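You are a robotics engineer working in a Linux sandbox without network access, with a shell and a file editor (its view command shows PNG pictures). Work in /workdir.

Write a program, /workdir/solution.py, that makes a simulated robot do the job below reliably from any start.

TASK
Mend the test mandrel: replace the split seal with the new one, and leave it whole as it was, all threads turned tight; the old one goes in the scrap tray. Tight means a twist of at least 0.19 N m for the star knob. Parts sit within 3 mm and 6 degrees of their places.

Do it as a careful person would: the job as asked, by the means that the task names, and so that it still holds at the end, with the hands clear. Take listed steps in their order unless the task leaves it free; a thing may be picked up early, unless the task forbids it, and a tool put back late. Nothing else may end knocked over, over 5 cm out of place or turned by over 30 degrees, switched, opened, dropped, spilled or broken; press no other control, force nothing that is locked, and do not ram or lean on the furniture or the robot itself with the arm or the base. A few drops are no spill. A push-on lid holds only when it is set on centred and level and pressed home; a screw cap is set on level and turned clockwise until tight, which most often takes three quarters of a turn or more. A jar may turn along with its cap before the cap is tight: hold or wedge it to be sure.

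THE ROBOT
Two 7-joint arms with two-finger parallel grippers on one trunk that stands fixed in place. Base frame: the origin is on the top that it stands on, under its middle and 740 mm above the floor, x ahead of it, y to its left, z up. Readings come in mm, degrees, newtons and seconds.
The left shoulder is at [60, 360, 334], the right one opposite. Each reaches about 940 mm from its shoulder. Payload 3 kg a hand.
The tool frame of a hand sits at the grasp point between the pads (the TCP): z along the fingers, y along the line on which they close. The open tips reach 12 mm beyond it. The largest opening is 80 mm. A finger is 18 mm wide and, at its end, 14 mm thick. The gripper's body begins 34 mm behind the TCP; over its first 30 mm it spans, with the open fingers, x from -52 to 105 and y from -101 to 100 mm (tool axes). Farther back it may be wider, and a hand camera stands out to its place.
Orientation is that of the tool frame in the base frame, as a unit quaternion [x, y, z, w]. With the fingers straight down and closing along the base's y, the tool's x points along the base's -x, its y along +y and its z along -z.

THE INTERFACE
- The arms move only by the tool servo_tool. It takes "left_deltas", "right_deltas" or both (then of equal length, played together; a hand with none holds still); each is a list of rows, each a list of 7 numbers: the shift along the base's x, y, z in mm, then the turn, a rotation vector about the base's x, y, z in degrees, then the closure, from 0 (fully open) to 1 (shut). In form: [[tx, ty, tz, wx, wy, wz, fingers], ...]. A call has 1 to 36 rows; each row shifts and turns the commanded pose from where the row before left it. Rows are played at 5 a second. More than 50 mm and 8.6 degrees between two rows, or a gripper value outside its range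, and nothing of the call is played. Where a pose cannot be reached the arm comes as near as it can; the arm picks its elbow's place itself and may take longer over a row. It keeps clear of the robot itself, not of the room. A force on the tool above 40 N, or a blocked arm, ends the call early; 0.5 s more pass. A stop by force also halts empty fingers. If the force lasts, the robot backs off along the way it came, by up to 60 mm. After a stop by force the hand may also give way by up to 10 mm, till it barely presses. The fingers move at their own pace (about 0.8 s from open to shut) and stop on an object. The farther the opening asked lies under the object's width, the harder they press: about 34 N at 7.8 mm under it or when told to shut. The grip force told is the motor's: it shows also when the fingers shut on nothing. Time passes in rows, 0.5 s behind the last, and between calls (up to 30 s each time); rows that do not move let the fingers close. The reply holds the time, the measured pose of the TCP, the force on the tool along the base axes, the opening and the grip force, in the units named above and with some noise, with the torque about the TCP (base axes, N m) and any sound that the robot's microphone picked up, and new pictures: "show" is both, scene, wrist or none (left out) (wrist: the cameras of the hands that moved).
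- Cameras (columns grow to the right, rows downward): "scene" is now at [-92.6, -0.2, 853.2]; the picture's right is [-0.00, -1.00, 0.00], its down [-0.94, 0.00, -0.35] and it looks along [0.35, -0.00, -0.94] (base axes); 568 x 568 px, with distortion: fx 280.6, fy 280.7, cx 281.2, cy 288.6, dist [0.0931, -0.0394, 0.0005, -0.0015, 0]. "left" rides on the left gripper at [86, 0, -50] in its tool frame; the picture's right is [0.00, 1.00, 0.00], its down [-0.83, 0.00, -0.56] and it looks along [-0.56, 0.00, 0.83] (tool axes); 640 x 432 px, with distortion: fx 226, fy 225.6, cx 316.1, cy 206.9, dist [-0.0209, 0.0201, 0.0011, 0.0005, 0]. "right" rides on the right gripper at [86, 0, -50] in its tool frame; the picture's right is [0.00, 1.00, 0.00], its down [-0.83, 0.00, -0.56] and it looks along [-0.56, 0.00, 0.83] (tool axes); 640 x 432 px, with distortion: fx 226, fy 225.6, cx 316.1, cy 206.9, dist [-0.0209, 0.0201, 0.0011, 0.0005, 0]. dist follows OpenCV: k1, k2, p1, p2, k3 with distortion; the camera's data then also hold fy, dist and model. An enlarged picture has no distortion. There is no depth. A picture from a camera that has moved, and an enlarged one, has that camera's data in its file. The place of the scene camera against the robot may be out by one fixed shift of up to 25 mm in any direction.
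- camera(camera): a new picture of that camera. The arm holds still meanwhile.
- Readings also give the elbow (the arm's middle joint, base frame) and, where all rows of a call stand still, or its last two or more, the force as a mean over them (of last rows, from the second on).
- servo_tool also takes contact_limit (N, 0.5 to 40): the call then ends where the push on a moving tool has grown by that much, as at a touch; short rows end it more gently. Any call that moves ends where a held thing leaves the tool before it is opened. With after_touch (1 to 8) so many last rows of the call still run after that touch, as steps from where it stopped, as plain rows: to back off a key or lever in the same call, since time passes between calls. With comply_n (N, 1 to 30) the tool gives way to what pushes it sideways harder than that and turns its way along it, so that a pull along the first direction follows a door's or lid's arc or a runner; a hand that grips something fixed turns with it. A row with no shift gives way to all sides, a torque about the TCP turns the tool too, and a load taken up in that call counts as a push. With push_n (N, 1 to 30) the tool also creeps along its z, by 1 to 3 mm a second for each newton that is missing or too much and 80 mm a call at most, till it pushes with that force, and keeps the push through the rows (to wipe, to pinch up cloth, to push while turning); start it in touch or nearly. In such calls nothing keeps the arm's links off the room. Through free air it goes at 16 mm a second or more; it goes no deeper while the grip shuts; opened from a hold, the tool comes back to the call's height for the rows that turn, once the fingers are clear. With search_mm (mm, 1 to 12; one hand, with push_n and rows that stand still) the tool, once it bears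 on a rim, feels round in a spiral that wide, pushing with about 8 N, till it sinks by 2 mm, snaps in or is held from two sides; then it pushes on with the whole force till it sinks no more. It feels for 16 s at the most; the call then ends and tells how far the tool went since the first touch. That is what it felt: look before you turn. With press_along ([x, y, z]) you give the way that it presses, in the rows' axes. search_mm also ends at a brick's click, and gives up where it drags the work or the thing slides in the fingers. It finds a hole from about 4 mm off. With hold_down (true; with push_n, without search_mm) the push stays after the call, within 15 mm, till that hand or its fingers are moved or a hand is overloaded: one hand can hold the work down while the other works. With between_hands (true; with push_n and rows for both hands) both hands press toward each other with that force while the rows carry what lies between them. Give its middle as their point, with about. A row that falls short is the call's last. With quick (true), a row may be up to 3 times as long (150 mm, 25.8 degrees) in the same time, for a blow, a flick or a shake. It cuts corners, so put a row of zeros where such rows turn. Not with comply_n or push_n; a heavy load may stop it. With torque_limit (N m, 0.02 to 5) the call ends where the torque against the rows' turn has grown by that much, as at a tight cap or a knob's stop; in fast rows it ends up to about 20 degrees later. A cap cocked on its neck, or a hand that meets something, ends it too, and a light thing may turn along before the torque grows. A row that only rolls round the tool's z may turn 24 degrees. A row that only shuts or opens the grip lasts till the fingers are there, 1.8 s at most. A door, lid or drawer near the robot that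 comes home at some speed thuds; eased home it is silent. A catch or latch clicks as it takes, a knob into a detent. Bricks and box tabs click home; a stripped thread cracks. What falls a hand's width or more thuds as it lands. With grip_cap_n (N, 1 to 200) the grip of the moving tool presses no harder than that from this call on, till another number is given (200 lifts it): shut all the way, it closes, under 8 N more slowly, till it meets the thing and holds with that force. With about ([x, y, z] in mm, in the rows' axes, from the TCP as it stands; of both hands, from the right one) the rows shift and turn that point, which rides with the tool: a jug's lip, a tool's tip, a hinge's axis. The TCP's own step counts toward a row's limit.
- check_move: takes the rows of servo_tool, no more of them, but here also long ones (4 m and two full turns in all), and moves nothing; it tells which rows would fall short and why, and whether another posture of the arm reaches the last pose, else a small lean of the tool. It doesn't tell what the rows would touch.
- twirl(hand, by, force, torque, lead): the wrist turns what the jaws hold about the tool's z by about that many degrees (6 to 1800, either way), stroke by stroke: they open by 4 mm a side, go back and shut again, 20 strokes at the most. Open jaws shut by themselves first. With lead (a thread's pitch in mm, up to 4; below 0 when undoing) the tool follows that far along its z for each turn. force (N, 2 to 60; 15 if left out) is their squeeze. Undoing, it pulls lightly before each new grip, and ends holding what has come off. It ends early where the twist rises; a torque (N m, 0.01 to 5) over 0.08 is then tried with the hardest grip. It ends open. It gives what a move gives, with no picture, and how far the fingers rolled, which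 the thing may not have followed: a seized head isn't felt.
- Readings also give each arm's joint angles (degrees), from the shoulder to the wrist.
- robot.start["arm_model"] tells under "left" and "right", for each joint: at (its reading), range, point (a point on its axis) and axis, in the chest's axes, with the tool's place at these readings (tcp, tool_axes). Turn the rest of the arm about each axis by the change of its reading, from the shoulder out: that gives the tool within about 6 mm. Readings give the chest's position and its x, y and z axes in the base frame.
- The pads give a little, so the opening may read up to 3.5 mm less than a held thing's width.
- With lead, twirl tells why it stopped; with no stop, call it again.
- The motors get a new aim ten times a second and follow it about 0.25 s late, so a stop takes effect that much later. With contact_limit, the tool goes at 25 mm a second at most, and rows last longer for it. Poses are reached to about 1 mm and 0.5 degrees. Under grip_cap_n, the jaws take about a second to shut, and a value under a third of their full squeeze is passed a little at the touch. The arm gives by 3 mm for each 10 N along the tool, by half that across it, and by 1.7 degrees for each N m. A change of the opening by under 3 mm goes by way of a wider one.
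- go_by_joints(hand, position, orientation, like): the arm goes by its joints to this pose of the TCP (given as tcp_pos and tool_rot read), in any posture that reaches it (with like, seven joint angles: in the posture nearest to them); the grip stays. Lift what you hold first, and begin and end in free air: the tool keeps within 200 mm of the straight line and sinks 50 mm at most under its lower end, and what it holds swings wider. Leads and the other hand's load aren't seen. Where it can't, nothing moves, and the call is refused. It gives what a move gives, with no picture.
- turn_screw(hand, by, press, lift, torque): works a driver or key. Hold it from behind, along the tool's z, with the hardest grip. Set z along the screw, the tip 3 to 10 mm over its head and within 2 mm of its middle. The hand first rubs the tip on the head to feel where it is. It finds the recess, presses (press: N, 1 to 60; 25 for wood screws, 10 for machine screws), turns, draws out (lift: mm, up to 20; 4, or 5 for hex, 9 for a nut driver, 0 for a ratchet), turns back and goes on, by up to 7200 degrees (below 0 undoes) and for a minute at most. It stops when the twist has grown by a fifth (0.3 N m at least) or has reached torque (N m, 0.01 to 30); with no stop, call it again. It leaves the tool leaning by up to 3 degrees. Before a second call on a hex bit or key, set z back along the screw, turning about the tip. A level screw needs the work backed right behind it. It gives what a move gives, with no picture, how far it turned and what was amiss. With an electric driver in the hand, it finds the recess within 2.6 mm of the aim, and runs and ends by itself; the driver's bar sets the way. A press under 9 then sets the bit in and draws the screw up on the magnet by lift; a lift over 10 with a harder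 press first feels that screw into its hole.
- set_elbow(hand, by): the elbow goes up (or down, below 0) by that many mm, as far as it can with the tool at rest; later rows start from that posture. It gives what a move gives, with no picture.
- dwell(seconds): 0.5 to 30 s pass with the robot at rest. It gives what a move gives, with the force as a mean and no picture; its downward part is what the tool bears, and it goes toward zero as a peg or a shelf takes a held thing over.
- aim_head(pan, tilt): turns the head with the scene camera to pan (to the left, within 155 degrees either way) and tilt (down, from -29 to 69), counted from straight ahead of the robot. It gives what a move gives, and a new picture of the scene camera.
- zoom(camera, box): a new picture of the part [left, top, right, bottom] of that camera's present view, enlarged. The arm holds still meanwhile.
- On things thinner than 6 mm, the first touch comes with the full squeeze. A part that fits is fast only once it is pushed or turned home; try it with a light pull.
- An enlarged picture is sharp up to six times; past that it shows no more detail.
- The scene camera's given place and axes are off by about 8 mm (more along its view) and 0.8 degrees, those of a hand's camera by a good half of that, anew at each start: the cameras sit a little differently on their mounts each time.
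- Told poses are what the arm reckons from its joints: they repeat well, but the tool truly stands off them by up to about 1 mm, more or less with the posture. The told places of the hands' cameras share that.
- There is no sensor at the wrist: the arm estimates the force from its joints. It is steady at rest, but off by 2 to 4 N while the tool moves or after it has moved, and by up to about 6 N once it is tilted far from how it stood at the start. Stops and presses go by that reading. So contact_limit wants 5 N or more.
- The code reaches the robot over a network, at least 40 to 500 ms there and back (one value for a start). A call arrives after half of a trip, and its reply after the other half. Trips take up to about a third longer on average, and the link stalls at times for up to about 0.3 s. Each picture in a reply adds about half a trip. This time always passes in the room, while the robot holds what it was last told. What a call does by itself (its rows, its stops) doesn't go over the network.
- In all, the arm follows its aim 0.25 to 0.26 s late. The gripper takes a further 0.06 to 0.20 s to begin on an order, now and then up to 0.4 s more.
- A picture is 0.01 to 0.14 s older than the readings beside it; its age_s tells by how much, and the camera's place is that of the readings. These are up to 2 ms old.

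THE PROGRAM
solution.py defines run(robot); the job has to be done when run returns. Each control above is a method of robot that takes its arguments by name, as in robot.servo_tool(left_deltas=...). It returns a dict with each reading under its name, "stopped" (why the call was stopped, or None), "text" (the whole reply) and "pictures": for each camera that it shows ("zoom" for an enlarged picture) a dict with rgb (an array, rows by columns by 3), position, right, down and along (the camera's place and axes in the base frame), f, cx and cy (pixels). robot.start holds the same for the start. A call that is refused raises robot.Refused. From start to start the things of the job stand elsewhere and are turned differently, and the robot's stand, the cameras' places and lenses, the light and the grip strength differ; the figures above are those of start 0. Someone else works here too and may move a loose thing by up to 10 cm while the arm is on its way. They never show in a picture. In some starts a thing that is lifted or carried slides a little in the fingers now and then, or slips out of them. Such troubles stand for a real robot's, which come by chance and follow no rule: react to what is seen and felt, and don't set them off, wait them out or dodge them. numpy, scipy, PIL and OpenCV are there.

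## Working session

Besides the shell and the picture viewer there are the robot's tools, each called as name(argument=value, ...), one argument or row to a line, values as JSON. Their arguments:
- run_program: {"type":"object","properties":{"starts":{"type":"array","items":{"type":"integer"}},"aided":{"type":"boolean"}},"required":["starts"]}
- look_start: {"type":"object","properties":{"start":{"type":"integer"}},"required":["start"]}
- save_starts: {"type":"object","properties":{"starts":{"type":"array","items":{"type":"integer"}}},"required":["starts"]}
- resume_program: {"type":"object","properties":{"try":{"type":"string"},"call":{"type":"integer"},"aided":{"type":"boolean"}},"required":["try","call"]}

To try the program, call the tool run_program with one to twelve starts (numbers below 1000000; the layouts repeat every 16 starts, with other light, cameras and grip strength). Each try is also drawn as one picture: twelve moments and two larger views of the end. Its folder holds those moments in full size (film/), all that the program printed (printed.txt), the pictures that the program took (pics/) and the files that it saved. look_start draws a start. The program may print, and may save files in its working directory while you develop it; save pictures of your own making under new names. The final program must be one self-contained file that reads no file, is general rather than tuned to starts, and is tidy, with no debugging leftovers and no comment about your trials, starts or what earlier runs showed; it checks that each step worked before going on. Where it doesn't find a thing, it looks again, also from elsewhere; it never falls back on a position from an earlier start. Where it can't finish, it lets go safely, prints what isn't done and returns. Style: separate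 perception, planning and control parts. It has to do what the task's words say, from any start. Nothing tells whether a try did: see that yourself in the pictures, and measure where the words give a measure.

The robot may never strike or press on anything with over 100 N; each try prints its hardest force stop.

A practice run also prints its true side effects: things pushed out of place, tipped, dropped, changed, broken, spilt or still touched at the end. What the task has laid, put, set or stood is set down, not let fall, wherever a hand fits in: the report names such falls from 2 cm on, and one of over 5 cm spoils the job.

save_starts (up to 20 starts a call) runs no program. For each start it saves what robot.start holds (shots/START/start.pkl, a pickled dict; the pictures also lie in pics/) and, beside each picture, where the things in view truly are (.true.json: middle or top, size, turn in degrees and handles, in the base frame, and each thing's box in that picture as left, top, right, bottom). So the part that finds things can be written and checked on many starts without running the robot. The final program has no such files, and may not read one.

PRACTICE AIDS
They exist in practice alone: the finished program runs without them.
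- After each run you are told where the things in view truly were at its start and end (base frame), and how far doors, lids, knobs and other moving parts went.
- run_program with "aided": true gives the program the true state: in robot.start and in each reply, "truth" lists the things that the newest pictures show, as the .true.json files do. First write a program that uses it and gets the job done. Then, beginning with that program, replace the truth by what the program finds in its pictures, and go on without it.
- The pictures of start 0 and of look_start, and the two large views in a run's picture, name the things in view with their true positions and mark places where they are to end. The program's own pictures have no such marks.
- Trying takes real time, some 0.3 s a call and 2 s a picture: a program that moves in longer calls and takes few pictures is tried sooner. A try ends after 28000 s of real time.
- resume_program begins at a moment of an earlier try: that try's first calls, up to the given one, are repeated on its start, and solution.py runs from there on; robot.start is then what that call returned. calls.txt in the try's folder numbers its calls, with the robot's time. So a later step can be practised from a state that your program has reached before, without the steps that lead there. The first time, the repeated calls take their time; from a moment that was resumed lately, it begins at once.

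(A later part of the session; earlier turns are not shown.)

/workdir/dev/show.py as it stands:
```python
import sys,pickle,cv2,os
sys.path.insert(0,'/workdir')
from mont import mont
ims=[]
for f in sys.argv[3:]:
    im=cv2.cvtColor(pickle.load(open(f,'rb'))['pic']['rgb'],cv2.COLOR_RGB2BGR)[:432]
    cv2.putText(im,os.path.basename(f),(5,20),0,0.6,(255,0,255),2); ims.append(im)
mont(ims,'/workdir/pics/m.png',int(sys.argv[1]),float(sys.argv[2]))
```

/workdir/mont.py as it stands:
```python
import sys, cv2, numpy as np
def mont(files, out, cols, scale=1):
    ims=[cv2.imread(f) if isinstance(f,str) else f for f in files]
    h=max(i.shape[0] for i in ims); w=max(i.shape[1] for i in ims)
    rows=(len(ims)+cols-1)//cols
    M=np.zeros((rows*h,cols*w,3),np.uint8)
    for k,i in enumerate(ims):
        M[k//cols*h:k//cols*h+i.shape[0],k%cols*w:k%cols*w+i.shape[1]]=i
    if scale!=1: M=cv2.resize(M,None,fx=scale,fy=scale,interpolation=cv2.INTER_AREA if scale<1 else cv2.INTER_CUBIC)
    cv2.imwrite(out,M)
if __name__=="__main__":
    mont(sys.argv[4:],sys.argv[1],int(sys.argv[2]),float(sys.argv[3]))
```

View /workdir/pics/m.png

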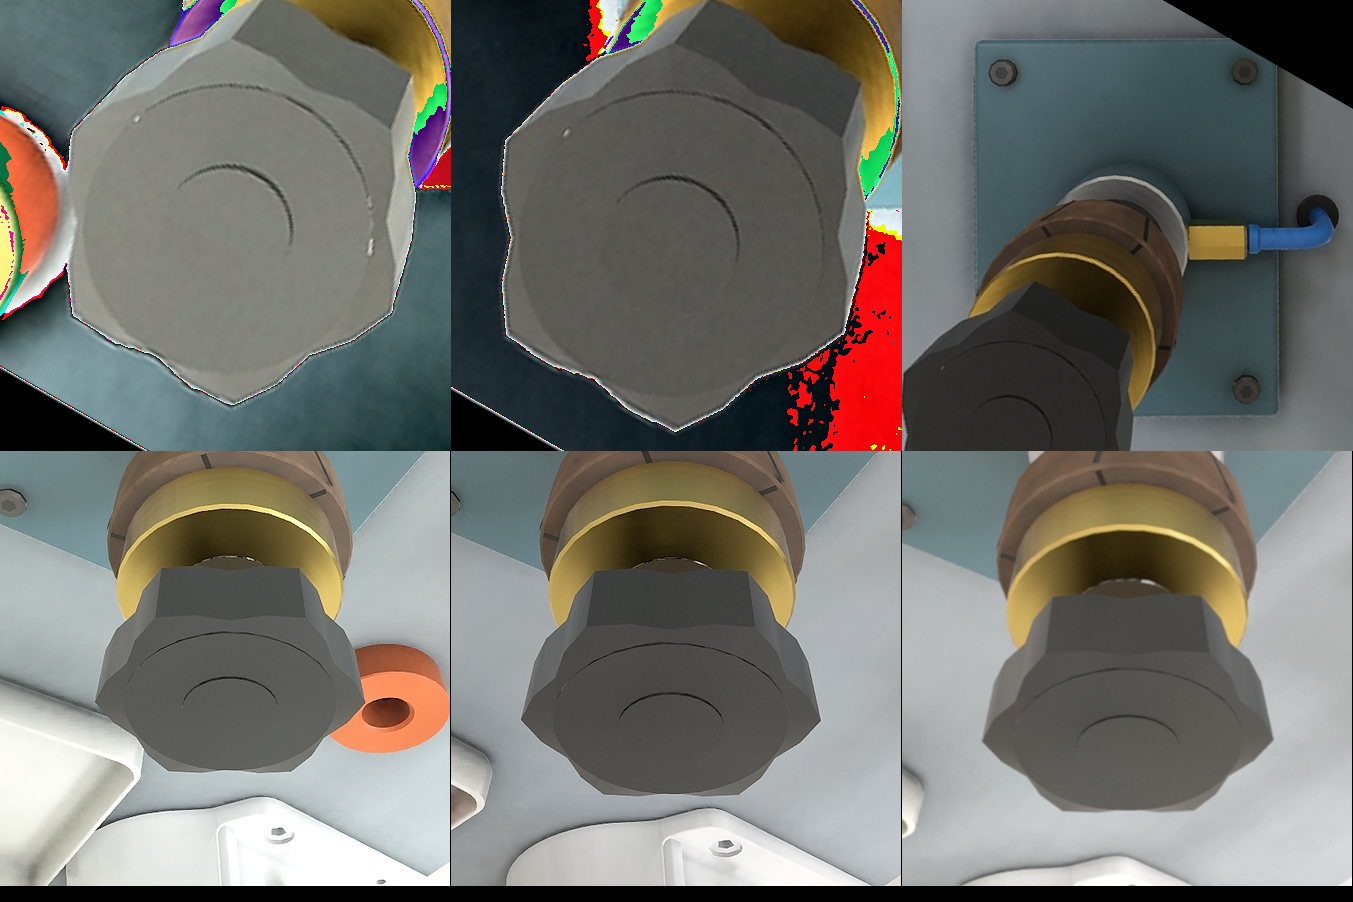

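```bash
cd /workdir && ls && cat src/0head.py
```

```text
dev
mont.py
pics
runs
shots
solution.py
src
start0
"""Replace the split seal of the port test mandrel.

The star knob and the pressure ring are taken off and laid aside, the split seal is laid in the
scrap tray, and the new seal, the ring and the knob go back on; the knob is then turned tight.

The file has four parts: perception (pictures to places), planning (places to hand poses and
routes), control (moves of the robot), and the job that ties them together.
Units are mm, degrees and newtons, in the base frame unless said otherwise.
"""
from dataclasses import dataclass, field
from itertools import product

import cv2
import numpy as np
from scipy.optimize import least_squares
from scipy.spatial.transform import Rotation

# ======================================================================================
# The things of the job and the robot's build
# ======================================================================================


@dataclass(frozen=True)
class Part:
    name: str
    radius: float
    height: float
    grip_height: float  # of the TCP over the part's middle when it is held
    redness: tuple      # range of log(R / G)
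    blueness: tuple     # range of log(B / G)
    seat: float         # height of its middle on the whole mandrel


KNOB = Part("star knob", 23.0, 26.0, 8.0, (-0.13, 0.20), (-0.25, 0.10), 109.0)
RING = Part("pressure ring", 23.0, 14.0, 7.5, (0.03, 0.45), (-3.0, -0.33), 88.0)
OLD_SEAL = Part("split seal", 27.0, 16.0, 6.5, (0.22, 0.60), (-0.58, -0.10), 73.0)
NEW_SEAL = Part("new seal", 27.0, 16.0, 6.5, (0.58, 3.0), (-1.4, -0.15), 73.0)

KNOB_LOBES = 6
KNOB_EDGE = ((23.0, 11.0), (20.6, 12.0), (19.4, 12.5))  # (radius, height) from lobe to hollow
KNOB_UNDERSIDE, KNOB_HUB_RADIUS = -1.0, 11.0            # heights count from the knob's middle
THREAD_PITCH = 1.5
STUD_TOP = 109.0
PLATE = np.array([120.0, 150.0, 15.0])
BOLTS = np.array([[x, y, 17.5] for x in (-48.0, 48.0) for y in (-63.0, 63.0)])
BOLT_RADIUS = 5.0
TRAY = np.array([130.0, 150.0, 22.0])
TRAY_WALL, TRAY_FLOOR, TRAY_CORNER = 3.0, 4.0, 12.0
LEAFLET = np.array([193.0, 420.0, 265.0])
LEAFLET_LEAN = 0.40  # how far its face falls back for each mm of height

SIDE = {"left": 1.0, "right": -1.0}
SHOULDER = {hand: np.array([60.0, 360.0 * side, 334.0]) for hand, side in SIDE.items()}
FINGERS_DOWN = Rotation.from_quat([0.0, 1.0, 0.0, 0.0])
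FULL_OPENING = 80.0
UP = np.array([0.0, 0.0, 1.0])
# The fixed body of the robot: boxes as (low corner, high corner), rods as (end, end, radius).
BODY_BOXES = [((-95, 265, 0), (90, 455, 100)), ((-95, -455, 0), (90, -265, 100)),
              ((-100, -27, 90), (85, 27, 122))]
BODY_RODS = [((60, 360, 0), (60, 360, 70), 75), ((60, -360, 0), (60, -360, 70), 75),
             ((60, 360, 0), (60, 360, 334), 62), ((60, -360, 0), (60, -360, 334), 62),
             ((0, 0, 0), (0, 0, 50), 55), ((10, 0, 120), (-130, 0, 800), 22)]


class Trouble(Exception):
    """A step did not work; it may be tried again."""


@dataclass
class Frame:
    """A position and an orientation."""
    at: np.ndarray
    turn: Rotation

    def out(self, points):
        return np.asarray(points, float) @ self.turn.as_matrix().T + self.at

    def into(self, points):
        return (np.asarray(points, float) - self.at) @ self.turn.as_matrix()

    def __mul__(self, inner):
        return Frame(self.out(inner.at), self.turn * inner.turn)

    def seen_from(self, other):
        return Frame(other.into(self.at), other.turn.inv() * self.turn)

    @property
    def axis(self):
        return self.turn.apply(UP)

    @property
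    def tilt(self):
        return float(np.degrees(np.arccos(np.clip(self.axis[2], -1, 1))))

    @property
    def heading(self):
        return bearing(self.turn.apply([1.0, 0.0, 0.0]))


def spin(vector):
    return Rotation.from_rotvec(np.array(vector, float), degrees=True)


def flat_frame(x, y, z=0.0, heading=0.0):
    return Frame(np.array([x, y, z], float), spin(UP * heading))


def bearing(vector):
    return float(np.degrees(np.arctan2(vector[1], vector[0])))


def wrap(angle, period=360.0):
    return (angle + period / 2) % period - period / 2


def norm(vectors):
    return np.linalg.norm(vectors, axis=-1)


def unit(vectors):
    return vectors / np.maximum(norm(vectors), 1e-9)[..., None]


def corners(low, high):
    return np.array(list(product(*zip(low, high))), float)


def finger_boxes(opening):
    """The two tips, then the two stems, in the tool frame."""
    half = opening / 2
    return [((-9, half, -12), (9, half + 14, 12)), ((-9, -half - 14, -12), (9, -half, 12)),
            ((-11, half + 4, -40), (11, half + 28, -12)),
            ((-11, -half - 28, -40), (11, -half - 4, -12))]


def circle(radius, z, count=48):
    angle = np.linspace(0, 2 * np.pi, count, endpoint=False)
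    return np.column_stack([radius * np.cos(angle), radius * np.sin(angle), np.zeros(count) + z])


def rims(part):
    """The edge loops of a part in its own frame, each with the way (up or down) its flat side faces."""
    half = part.height / 2
    if part is not KNOB:
        bevel = 0.3
        return [(circle(part.radius - bevel, way * (half - bevel), 96), way) for way in (1, -1)]
    count = 16 * KNOB_LOBES
    phase = abs(wrap(np.arange(count), 16)) / 4
    radius, top = (np.interp(phase, range(3), column) for column in zip(*KNOB_EDGE))
    return [(circle(radius, top, count), 1), (circle(radius, KNOB_UNDERSIDE, count), -1),
            (circle(KNOB_HUB_RADIUS, -half), -1)]


def rim_points(part):
    return np.vstack([loop for loop, _ in rims(part)])


@dataclass
class Bench:
    """What is known about the things on the table."""
    mandrel: Frame = None
    scrap_tray: Frame = None
    seal_tray: Frame = None
    leaflet: Frame = None                      # at the middle of its front foot edge
    parts: dict = field(default_factory=dict)  # Part -> Frame, for those that are not held

    def trays(self):
        return [tray for tray in (self.scrap_tray, self.seal_tray) if tray is not None]

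    def floor(self, point):
        """The height of what lies under a point."""
        if covers(self.mandrel, PLATE, point):
            return PLATE[2]
        return TRAY_FLOOR if any(covers(tray, TRAY, point) for tray in self.trays()) else 0.0

    def on_post(self, frame):
        return norm(frame.at[:2] - self.mandrel.at[:2]) < 9 and frame.at[2] > 60


def covers(frame, size, point, inset=0.0):
    return bool(np.all(abs(frame.into(point)[:2]) < size[:2] / 2 - inset))
```

```bash
cd /workdir && cat src/1perception.py && cat dev/t1.py && cat dev/base.py
```

```text
# ======================================================================================
# Perception
# ======================================================================================


class View:
    """One picture, free of distortion, with the pose of its camera."""

    def __init__(self, picture, mount):
        self.focal = np.array([picture["f"], picture.get("fy", picture["f"])], float)
        self.centre = np.array([picture["cx"], picture["cy"]], float)
        rgb = np.ascontiguousarray(picture["rgb"], np.uint8)
        self.clear = np.ones(rgb.shape[:2], np.uint8)
        if picture.get("dist") is not None:
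            lens = np.array([[self.focal[0], 0, self.centre[0]],
                             [0, self.focal[1], self.centre[1]], [0, 0, 1]])
            rgb, self.clear = (cv2.undistort(layer, lens, np.array(picture["dist"], float))
                               for layer in (rgb, self.clear))
        self.rgb = cv2.GaussianBlur(rgb.astype(np.float32), (0, 0), 0.7)
        red, self.light, blue = cv2.split(np.log(self.rgb + 8))
        self.redness, self.blueness = red - self.light, blue - self.light
        axes = np.array([picture["right"], picture["down"], picture["along"]], float).T
        self.told = Frame(np.array(picture["position"], float), Rotation.from_matrix(axes))
        self.remount(mount)

    def remount(self, mount):
        """Correct the told camera pose by a shift and a turn in the camera's own axes."""
        self.camera = self.told * Frame(np.array(mount[:3]), spin(mount[3:]))

    def project(self, points):
        local = self.camera.into(points)
        return local[..., :2] / np.maximum(local[..., 2:], 5.0) * self.focal + self.centre

    def on_level(self, pixels, z):
        flat = (np.asarray(pixels, float) - self.centre) / self.focal
        rays = self.camera.turn.apply(np.concatenate([flat, np.ones_like(flat[..., :1])], -1))
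        return self.camera.at + rays * (z - self.camera.at[2]) / np.minimum(rays[..., 2:], -1e-3)

    def scale(self, point):
        """Pixels for each mm at a point."""
        return self.focal[0] / max(self.camera.into(point)[2], 20.0)

    def hide(self, points):
        """Leave out whatever lies behind the convex body with these corners."""
        if np.any(self.camera.into(points)[:, 2] > 5):
            hull = cv2.convexHull(np.round(self.project(points)).astype(np.int32))
            cv2.fillConvexPoly(self.clear, hull, 0)

    def hide_hand(self, tool, opening):
        for low, high in finger_boxes(opening):
            self.hide(tool.out(corners(np.array(low) - 1.0, np.array(high) + 1.0)))
        self.hide(tool.out(corners((-30, -104, -70), (30, 104, -33))))

    def hide_robot(self):
        for low, high in BODY_BOXES:
            self.hide(corners(low, high))
        for start, end, radius in BODY_RODS:
            ceiling = self.camera.at[2] - 60
            share = np.clip((ceiling - start[2]) / (end[2] - start[2]), 0, 1)
            top = np.array(start) + share * (np.array(end) - start)
            self.hide(np.vstack([circle(radius, 0) + start, circle(radius, 0) + top]))

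    def shows(self, pixels):
        return sample(self.clear, pixels, cv2.INTER_NEAREST) > 0

    def likeness(self, part):
        """From 0 to 1 for each pixel: how well its colour suits a part."""
        def within(layer, limits):
            return np.clip(np.minimum(layer - limits[0], limits[1] - layer) / 0.08 + 0.5, 0, 1)
        suits = within(self.redness, part.redness) * within(self.blueness, part.blueness)
        if part is KNOB:
            usual = np.percentile(self.light[::4, ::4], 70)
            suits = suits * np.clip((usual - 0.33 - self.light) / 0.2, 0, 1)
        return suits.astype(np.float32)


def sample(layer, pixels, how=cv2.INTER_LINEAR):
    """The values of a picture at pixels (an array of any shape, by 2); 0 outside of it."""
    flat = np.clip(pixels.reshape(-1, 2), -9, 9999).astype(np.float32)
    table = np.zeros((-(-len(flat) // 1024) * 1024, 2), np.float32)
    table[:len(flat)] = flat
    values = cv2.remap(layer, table.reshape(-1, 1024, 2), None, how)
    return values.reshape(len(table), -1)[:len(flat)].reshape(pixels.shape[:-1] + layer.shape[2:])


# ---- Plate, trays and leaflet: the pose at which an outline has the best contrast ----

def rectangle_probes(size):
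    """Pairs of points just inside and just outside of the top edge of a block."""
    def probes(gap):
        along = np.linspace(-0.8, 0.8, 7)
        edge = np.array([p for t in along for p in ((1, t), (-1, t), (t, 1), (t, -1))])
        outward = np.column_stack([np.trunc(edge), np.zeros(len(edge))])
        points = np.column_stack([edge * size[:2] / 2, np.full(len(edge), size[2])])
        return points - gap * outward, points + gap * outward
    return probes


def tray_rim_probes(gap):
    """Points on the bright top of a tray's wall, paired with points to either side of it."""
    beside = rectangle_probes(TRAY - [TRAY_WALL, TRAY_WALL, 0])
    return np.vstack(beside(0.0)), np.vstack(beside(gap + 2.0))


def leaflet_probes(gap):
    half = LEAFLET[1] / 2
    edge = [(y, 0, 0, -1) for y in np.linspace(-half + 12, half - 12, 16)]
    edge += [(side * half, z, side, 0) for side in (-1, 1) for z in np.linspace(15, 200, 8)]
    y, z, out_y, out_z = np.array(edge).T
    inside = np.column_stack([(z - gap * out_z) * LEAFLET_LEAN, y - gap * out_y, z - gap * out_z])
    return inside, np.column_stack([z * LEAFLET_LEAN + gap * out_z, y + gap * out_y, z])


def outline_contrast(views, layers, pairs, xs, ys, headings):
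    """The best of a grid of poses, as (contrast, x, y, heading)."""
    places = np.array([(x, y, 0.0) for x in xs for y in ys])
    best = (-np.inf, 0.0, 0.0, 0.0)
    for heading in headings:
        total, count = 0.0, 0.2 * len(views) * len(pairs[0])
        for view, layer in zip(views, layers):
            inner, outer = (view.project(places[:, None] + spin(UP * heading).apply(p)) for p in pairs)
            shown = view.shows(inner) & view.shows(outer)
            total = total + (np.tanh(sample(layer, inner) - sample(layer, outer)) * shown).sum(1)
            count = count + 0.8 * shown.sum(1)
        score = total / count
        best = max(best, (score.max(), *places[score.argmax(), :2], heading))
    return best


def refine_outline(views, layers, probes, frame, stages):
    """Search ever closer round a pose; a stage is (gap, step in mm, step in degrees)."""
    x, y, heading = *frame.at[:2], frame.heading
    steps = np.arange(-3, 4)
    for gap, step, turn in stages:
        score, x, y, heading = outline_contrast(views, layers, probes(gap), x + step * steps,
                                                y + step * steps, heading + turn * steps)
    return flat_frame(x, y, 0.0, heading), score


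def find_block(views, layers, size):
    probes = rectangle_probes(size)
    _, x, y, heading = outline_contrast(views, layers, probes(11.0), np.arange(0, 480, 14),
                                        np.arange(-480, 560, 14), np.arange(-90, 90, 12))
    frame, score = max((refine_outline(views, layers, probes, flat_frame(x, y, 0, heading + quarter),
                                       [(7.0, 3.5, 3.0), (4.0, 1.2, 1.0)]) for quarter in (0, 90)),
                       key=lambda found: found[1])
    return frame if score > 0.45 else None


def find_plate(views):
    return find_block(views, [-np.minimum(view.redness, 0.05) / 0.08 for view in views], PLATE)


def yellowness(view):
    return np.clip(-view.blueness - view.redness, 0.1, 0.5) / 0.2


def find_tray(views, yellow):
    light = [view.light / 0.15 for view in views]
    layers = [yellowness(view) if yellow else bright - 4 * yellowness(view)
              for view, bright in zip(views, light)]
    frame = find_block(views, layers, TRAY)
    if frame is None:
        return None
    return refine_outline(views, [layer / 3 for layer in light], tray_rim_probes, frame,
                          [(2.0, 1.6, 1.2), (1.5, 0.5, 0.4)])[0]


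def find_leaflet(views):
    light = [view.light / 0.15 for view in views]
    paper = [cv2.morphologyEx(layer, cv2.MORPH_CLOSE, np.ones((5, 5))) for layer in light]
    _, x, y, heading = outline_contrast(views, paper, leaflet_probes(9.0), np.arange(180, 500, 7),
                                        np.arange(-360, 480, 16), np.arange(-39, 40, 3))
    frame, score = refine_outline(views, light, leaflet_probes, flat_frame(x, y, 0, heading),
                                  [(6.0, 3.5, 0.8), (4.0, 1.2, 0.3)])
    return frame if score > 0.45 else None


def leaflet_corners(leaflet):
    half, top = LEAFLET[1] / 2 + 2, LEAFLET[2] + 4
    return leaflet.out([(x, y, z) for y in (-half, half)
                        for x, z in ((0, 0), (top * LEAFLET_LEAN, top), (LEAFLET[0], 0))])


def find_furniture(views):
    """Leaflet, mandrel, scrap tray and seal tray in pictures from above; None where not found."""
    leaflet = find_leaflet(views)
    if leaflet is not None:
        for view in views:
            view.hide(leaflet_corners(leaflet))
    return leaflet, find_plate(views), find_tray(views, yellow=True), find_tray(views, yellow=False)


# ---- Parts: a model's outline is fitted to the edges in the picture ----

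@dataclass
class Edges:
    """Points of a part's outline (in its own frame) and the picture's edges next to them."""
    view: View
    points: np.ndarray
    normals: np.ndarray
    pixels: np.ndarray
    weights: np.ndarray
    scale: float

    def misses(self, frame):
        offsets = self.view.project(frame.out(self.points)) - self.pixels
        return (offsets * self.normals).sum(1) / self.scale

    def residuals(self, frame, spread):
        misses = self.misses(frame) / max(spread, 0.4 / self.scale)
        return self.weights * np.sign(misses) * np.sqrt(np.log1p(misses ** 2))

    def hits(self, frame):
        return (abs(self.misses(frame)) < max(0.6, 0.9 / self.scale)) & (self.weights > 0.3)


def outline(view, part, frame):
    """The points of a part that lie on its outline in a view, and the outline's normals there."""
    eye = frame.into(view.camera.at)
    points, tangents, outward = [], [], []
    for loop, way in rims(part):
        tangent = np.roll(loop, -1, 0) - loop
        middle = loop + tangent / 2
        wall = unit(np.cross(tangent, UP))
        sight = eye - middle
        keep = (way * sight[:, 2] > 0) != ((wall * sight).sum(1) > 0)
        if part is KNOB and loop[0, 2] < KNOB_UNDERSIDE:
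            for level in (KNOB_UNDERSIDE, KNOB_EDGE[0][1]):
                crossing = middle + sight * ((level - middle[:, 2]) / sight[:, 2])[:, None]
                keep &= norm(crossing[:, :2]) > part.radius
        points.append(middle[keep])
        tangents.append(unit(tangent[keep]))
        outward.append((wall + way * UP)[keep])
    points = np.vstack(points)
    pixels = view.project(frame.out(points))
    along, away = (view.project(frame.out(points + 0.2 * np.vstack(step))) - pixels
                   for step in (tangents, outward))
    normals = unit(along[:, ::-1] * [1, -1])
    normals *= np.sign((normals * away).sum(1))[:, None]
    shown = view.shows(pixels)
    return points[shown], normals[shown]


def match_edges(view, likeness, part, frame, reach):
    """Look up to `reach` mm across the expected outline for where the part's colour ends."""
    points, normals = outline(view, part, frame)
    scale = view.scale(frame.at)
    pixels = view.project(frame.out(points))
    if len(points) < 8:
        return Edges(view, points, normals, pixels, np.zeros(len(points)), scale)
    span = max(2.5, reach * scale)
    offsets = np.arange(-span, span + 0.25, 0.5)
    line = pixels[:, None] + offsets[:, None] * normals[:, None]
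    across = normals[:, None]
    aside = across[..., ::-1] * [1, -1]
    step = norm(sum(sample(view.rgb, line + k * aside + across) - sample(view.rgb, line + k * aside - across)
                    for k in (-1.2, 0, 1.2)) / 3)
    depth = np.clip(1.2 * scale, 2.0, 5.0)
    inside, outside = sample(likeness, line - depth * across), sample(likeness, line + depth * across)
    merit = step * (0.03 + inside) * (1 - 0.75 * outside) * view.shows(line + depth * across)
    merit *= view.shows(line - across) * (1 - 0.4 * (offsets / span) ** 2)
    peak = (step >= np.roll(step, 1, 1)) & (step >= np.roll(step, -1, 1))
    peak[:, [0, -1]] = False
    merit *= peak
    rows, best = np.arange(len(points)), np.clip(merit.argmax(1), 1, len(offsets) - 2)
    before, top, after = (step[rows, best + k] for k in (-1, 0, 1))
    shift = offsets[best] + 0.25 * np.clip((after - before) / np.maximum(2 * top - before - after, 1e-3), -1, 1)
    return Edges(view, points, normals, pixels + shift[:, None] * normals,
                 np.clip(merit[rows, best] / 10, 0, 1), scale)


def fit_part(views, part, guess, prior, reaches=(6.0, 3.0, 1.5, 1.0)):
    """The pose of a part near a guess, and the share of its outline that the pictures confirm."""
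    colours = [view.likeness(part) for view in views]
    frame = guess
    for reach in reaches:
        edges = [match_edges(view, colour, part, frame, reach) for view, colour in zip(views, colours)]

        def moved(change, base=frame):
            return Frame(base.at + change[:3], spin(change[3:]) * base.turn)

        def residuals(change):
            trial = moved(change)
            return np.concatenate([e.residuals(trial, reach / 4) for e in edges] + [prior(trial), change / 10])

        frame = moved(least_squares(residuals, np.zeros(6), max_nfev=12).x)
    hits = np.concatenate([e.hits(frame) for e in edges])
    return frame, hits.sum() / max(len(hits), 40)


def lobe_turns(part):
    return [spin(UP * angle) for angle in ((0, 20, -20) if part is KNOB else (0,))]


def best_fit(fits):
    return max(fits, key=lambda fit: fit[1])


def fit_level(views, part, at, upside_down=False, z_spread=0.3):
    """Fit a part that lies level, with its middle near a point."""
    def prior(frame):
        return np.append(frame.axis[:2] * 600, (frame.at[2] - at[2]) * 3 / z_spread)
    side = spin([180 * upside_down, 0, 0])
    return best_fit(fit_part(views, part, Frame(np.array(at, float), turn * side), prior)
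                    for turn in lobe_turns(part))


def fit_lying(views, part, near, floor):
    """Fit a part that lies on a floor in any attitude; the level ones are tried first."""
    at = np.array([near[0], near[1], floor + part.height / 2])
    level = best_fit(fit_level(views, part, at, over) for over in ((False, True) if part is KNOB else (False,)))
    if level[1] > 0.8:
        return level
    body = rim_points(part)

    def prior(frame):
        return [(frame.out(body)[:, 2].min() - floor) * 3]

    guesses = []
    for tilt, heading in product((25, 55, 88), range(0, 360, 45)):
        turn = spin(UP * heading) * spin([tilt, 0, 0])
        guess = Frame(np.array([at[0], at[1], floor - turn.apply(body)[:, 2].min()]), turn)
        guesses.append(fit_part(views, part, guess, prior, (10.0, 4.0)))
    guesses.sort(key=lambda fit: -fit[1])
    tilted = best_fit(fit_part(views, part, Frame(guess.at, guess.turn * turn), prior)
                      for guess, _ in guesses[:4] for turn in lobe_turns(part))
    return tilted if tilted[1] > level[1] + 0.1 else level


def fit_held(view, part, tool, expected):
    """The pose of a held part in the tool frame, and how well the picture confirms it."""
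    def prior(frame):
        held = frame.seen_from(tool)
        return np.append((held.at - expected.at) * [0.2, 1.0, 0.2], held.axis[1] * 100)
    guess = tool * expected
    frame, support = best_fit(fit_part([view], part, Frame(guess.at, guess.turn * turn), prior,
                                       (8.0, 5.0, 2.5, 1.2, 1.0)) for turn in lobe_turns(part))
    return frame.seen_from(tool), support


def spot_part(view, part):
    """Places where a picture has a patch of about a part's colour and size, likeliest first."""
    mask = ((view.likeness(part) > 0.5) & (view.clear > 0)).astype(np.uint8)
    mask = cv2.morphologyEx(mask, cv2.MORPH_OPEN, np.ones((3, 3)))
    patches = []
    for contour in cv2.findContours(mask, cv2.RETR_EXTERNAL, cv2.CHAIN_APPROX_SIMPLE)[0]:
        hull = view.on_level(cv2.convexHull(contour)[:, 0], 0.7 * part.height)
        (x, y), sides, _ = cv2.minAreaRect(hull[:, :2].astype(np.float32))
        length, width = max(sides) / (2 * part.radius), min(sides) / (2 * part.radius)
        if 0.65 < length < 1.7 and width > 0.25 and -120 < x < 640 and abs(y) < 700:
            patches.append((abs(length - 1.05) + abs(width - 1) / 2, x, y))
    return [np.array([x, y, part.height / 2]) for _, x, y in sorted(patches)]


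# ---- The mandrel's axis and the true seat of a hand camera, found together ----

def find_bolt(view, expected, reach):
    """The pixel of a bolt's head near where it is expected, or None."""
    step = 0.5
    grid = np.arange(-reach - 8, reach + 8 + step / 2, step)
    pixels = view.project(np.stack([*np.meshgrid(grid, grid), np.zeros((len(grid),) * 2)], -1) + expected)
    paint = cv2.GaussianBlur(sample(view.light - 3 * np.minimum(view.redness, 0.1), pixels), (0, 0), 1)
    disc = np.hypot(*np.meshgrid(*[np.arange(-8, 8 + step / 2, step)] * 2))
    score = cv2.matchTemplate(paint, np.clip(disc - BOLT_RADIUS, -0.5, 0.5).astype(np.float32),
                              cv2.TM_CCOEFF_NORMED)
    row, column = np.unravel_index(score.argmax(), score.shape)
    if score.max() < 0.8 or not (0 < row < len(score) - 1 and 0 < column < len(score) - 1):
        return None
    fine = [(a - c) / (2 * (a - 2 * b + c)) for a, b, c in
            (score[row, column - 1:column + 2], score[row - 1:row + 2, column])]
    pixel = view.project(expected + np.append((np.array([column, row]) + fine) * step - reach, 0))
    return pixel if view.shows(pixel[None])[0] else None


def calibrate(views, mandrel, top_part):
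    """Fit the camera's mount and the mandrel's pose to the plate's bolts and the topmost part.

    Returns the mount, the mandrel, the pose of the topmost part and the share of its outline seen.
    """
    def unpack(values):
        for view in views:
            view.remount(values[:6])
        plate = flat_frame(*values[6:8], 0.0, values[8])
        return plate, flat_frame(*(plate.at[:2] + values[9:11]), top_part.seat + values[11], values[12])

    def residuals(values, bolts, edges):
        plate, top = unpack(values)
        misses = np.ravel([(view.project(plate.out(bolt)) - pixel) / view.scale(plate.at) / 0.4
                           for view, bolt, pixel in bolts])
        play = 0.1 if top_part is KNOB else 0.4
        return np.concatenate([np.sign(misses) * np.sqrt(2 * np.log1p(misses ** 2)), values[:3] / 5,
                               values[3:6] / 0.4, values[9:11] / play, [values[11] / 0.4, values[12] / 1e3]]
                              + [0.25 * e.residuals(top, 0.4) for e in edges])

    values = np.concatenate([np.zeros(6), mandrel.at[:2], [mandrel.heading], np.zeros(4)])
    for bolt_reach, edge_reach in ((16, None), (5, None), (3, 2.5), (3, 1.0)):
        plate, top = unpack(values)
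        bolts = [(view, bolt, find_bolt(view, plate.out(bolt), bolt_reach)) for view in views for bolt in BOLTS]
        bolts = [found for found in bolts if found[2] is not None]
        if len(bolts) < 6:
            raise Trouble("the bolts of the mandrel's plate are not seen")
        edges = []
        if edge_reach:
            top, _ = fit_level(views[-1:], top_part, top.at, z_spread=3.0)
            values[12] = top.heading
            edges = [match_edges(view, view.likeness(top_part), top_part, top, edge_reach) for view in views]
        values = least_squares(residuals, values, args=(bolts, edges), max_nfev=40).x
    plate, top = unpack(values)
    return values[:6], plate, top, float(np.concatenate([e.hits(top) for e in edges]).mean())


import sys,pickle,time; sys.path.insert(0,'/workdir')
from mont import mont
exec(open('src/0head.py').read()+open('src/1perception.py').read())
np.set_printoptions(suppress=True,precision=2,linewidth=200)
def load(f): return pickle.load(open(f,'rb'))
def V(f,mount=np.zeros(6),robot=False):
    d=load(f); v=View(d['pic'],mount); v.tool=Frame(d['tcp'],Rotation.from_quat(d['rot'])); v.hide_hand(v.tool,d['width'])
    if robot: v.hide_robot()
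    v.T={t['name']:t for t in d['truth']}; return v
def draw(v,pts=(),col=(0,255,0)):
    im=np.ascontiguousarray(v.rgb[...,::-1]).astype(np.uint8); im[v.clear==0]=im[v.clear==0]*[1,.75,.75]
    for p in pts:
        for q in v.project(p): cv2.circle(im,tuple(np.round(q*8).astype(int)),6,col,-1,cv2.LINE_AA,3)
    return im
S=[0,1,3,4,5,6,7,8,10,11,12,13]
if __name__=="__main__":
  ims=[];out={}
  for s in S:
    D=f'runs/011_start{s}/';t0=time.time()
    vs=[V(D+f'0{k}_over.pkl',robot=True) for k in (0,1)]
    T={**vs[0].T,**vs[1].T}
    lf,pl,sc,wt=find_furniture(vs);t1=time.time()
    cs=[V(D+f'0{k}_cal.pkl') for k in (2,3,4)]+[V(D+'05_knob.pkl')]
    mount,pl2,top,sup=calibrate(cs,pl,KNOB);t2=time.time()
    out[s]=(mount,pl2.at,top.heading)
    vs=[V(D+f'0{k}_over.pkl',mount,robot=True) for k in (0,1)]
    lf,pl,sc,wt=find_furniture(vs)
    def e(f,n,off=0): return None if f is None or n not in T else np.r_[f.out([off,0,0])[:2]-T[n]['centre'][:2],wrap(f.heading-T[n]['yaw']-90,180)].round(1)
    sp=spot_part(vs[1],NEW_SEAL); f,su=fit_lying(vs,NEW_SEAL,sp[0],T['seal']['foot_top_z'][0])
    print(s,mount.round(1),'axis',e(pl2,'star knob'),'%.1f %.1f %.2f'%(top.at[2],top.heading,sup),'leaf',e(lf,'mandrel leaflet',96.5),'scrap',e(sc,'scrap tray'),'white',e(wt,'seal tray'),'seal',len(sp),(f.at-T['seal']['centre']).round(1),'%.2f  %.1f %.1f'%(su,t1-t0,t2-t1))
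    if s in (0,10,11,12): ims.append(draw(vs[s in(10,12)],[lf.out(leaflet_probes(0)[0]),wt.out(tray_rim_probes(0)[0]),sc.out(tray_rim_probes(0)[0])]))
  mont(ims,'pics/m.png',2);pickle.dump(out,open('dev/C.pkl','wb'))
import numpy as np, time, pickle
from scipy.spatial.transform import Rotation as Rot
np.set_printoptions(suppress=True,precision=2)
DOWN=Rot.from_quat([0,1,0,0])
def ori(yaw,pitch=0): return Rot.from_euler('z',yaw,degrees=True)*DOWN*Rot.from_euler('y',pitch,degrees=True)
class R:
    def __init__(s,robot):
        s.r=robot; s.s=dict(robot.start); s.g={h:(0.0 if s.s[h+"_grip_force"]<1 else 1.0) for h in("left","right")}; s.n=0
    def up(s,r):
        s.s.update({k:v for k,v in r.items()}); return r
    def p(s,h): return np.array(s.s[h+"_tcp_pos"])
    def R(s,h): return Rot.from_quat(s.s[h+"_tool_rot"])
    def rows(s,h,pts,step=40,ang=8):
        p=s.p(h);R=s.R(h);rows=[]
        for q,R2 in pts:
            d=np.array(q,float)-p; w=(R2*R.inv()).as_rotvec(degrees=True)
            n=int(max(1,np.ceil(np.linalg.norm(d)/step),np.ceil(np.linalg.norm(w)/ang)))
            rows+=[[*map(float,d/n),*map(float,w/n),s.g[h]]]*n; p=np.array(q,float);R=R2
        return rows
    def play(s,h,rows,**k):
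        for i in range(0,len(rows),36):
            r=s.up(s.r.servo_tool(**{h+"_deltas":rows[i:i+36]},**k))
            if r["stopped"]: print("STOP",r["stopped"]); break
        return r
    def go(s,h,q,R=None,step=40,ang=8,**k):
        R=s.R(h) if R is None else R
        return s.play(h,s.rows(h,[(q,R)],step,ang),**k)
    def chk(s,h,pts):
        return s.r.check_move(**{h+"_deltas":s.rows(h,pts,4000,170)})["text"]
    def grip(s,h,c,**k):
        s.g[h]=float(c); return s.play(h,[[0,0,0,0,0,0,float(c)]],**k)
    def st(s,h,tag=""):
        print(tag,"t",s.s["t"],s.p(h),(s.R(h)*DOWN.inv()).as_rotvec(degrees=True),"F",s.s[h+"_ft_force"],"T",s.s[h+"_ft_torque"],"w",s.s[h+"_gripper_width"],s.s[h+"_grip_force"],"q",s.s[h+"_joint angles"])
    def pic(s,h,tag,box=None):
        r=s.r.camera(camera=h) if box is None else s.r.zoom(camera=h,box=box)
        p=r["pictures"][h if box is None else "zoom"]
        hh=h if h!="scene" else "right"
        pickle.dump(dict(pic=p,truth=r.get("truth"),tcp=s.p(hh),rot=s.s[hh+"_tool_rot"],width=s.s[hh+"_gripper_width"],keys=list(r.keys())),open(f"{s.n:02d}_{tag}.pkl","wb")); s.n+=1
        return r
    def truth(s,name,r=None):
        for t in (r or s.r.start)["truth"]:
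            if t["name"]==name: return np.array(t.get("centre",t.get("top")))
def fk(robot,hand,q):
    m=robot.start["arm_model"][hand]; R=np.eye(3); t=np.zeros(3)
    for a,p,ax,v in zip(m["at"],m["point"],m["axis"],q):
        Q=Rot.from_rotvec(np.array(ax)/np.linalg.norm(ax)*np.radians(v-a)).as_matrix()
        t=t+R@(np.array(p)-Q@p); R=R@Q
    return t+R@m["tcp"]+robot.start["chest position"], Rot.from_matrix(R@np.array(m["tool_axes"]).T)
def park(b,hand,az):
    s=-1 if hand=="left" else 1
    q=[s*az,0,-s*az,58,0,122,0]; p,R_=fk(b.r,hand,q)
    r=b.up(b.r.go_by_joints(hand=hand,position=p.tolist(),orientation=R_.as_quat().tolist(),like=[float(v) for v in q])); b.st(hand,"park %d %s"%(az,r["stopped"]))
```

View /workdir/start0/pics/000_scene.png

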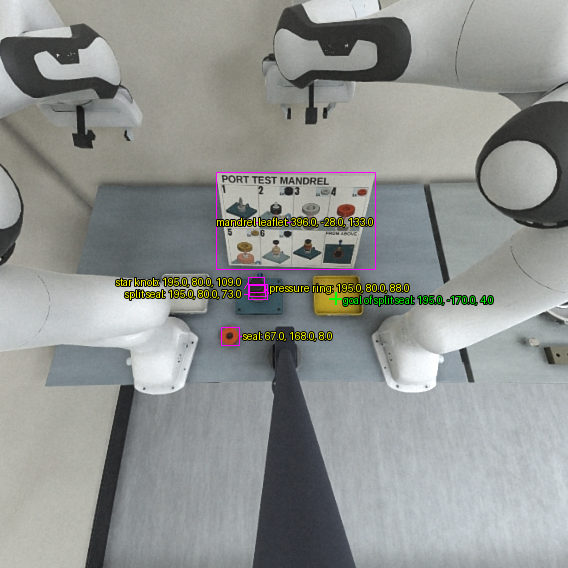

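```bash
cd /workdir && nproc && ls runs | head -80 && python3 dev/show.py 2 1 runs/011_start11/00_over.pkl runs/011_start11/01_over.pkl runs/011_start11/02_cal.pkl runs/011_start11/05_knob.pkl
```

```text
2
002_start0
003_start6
005_start0
006_start2
007_start2
008_start2
009_start12
010_start12
011_start0
011_start1
011_start10
011_start11
011_start12
011_start13
011_start3
011_start4
011_start5
011_start6
011_start7
011_start8
```

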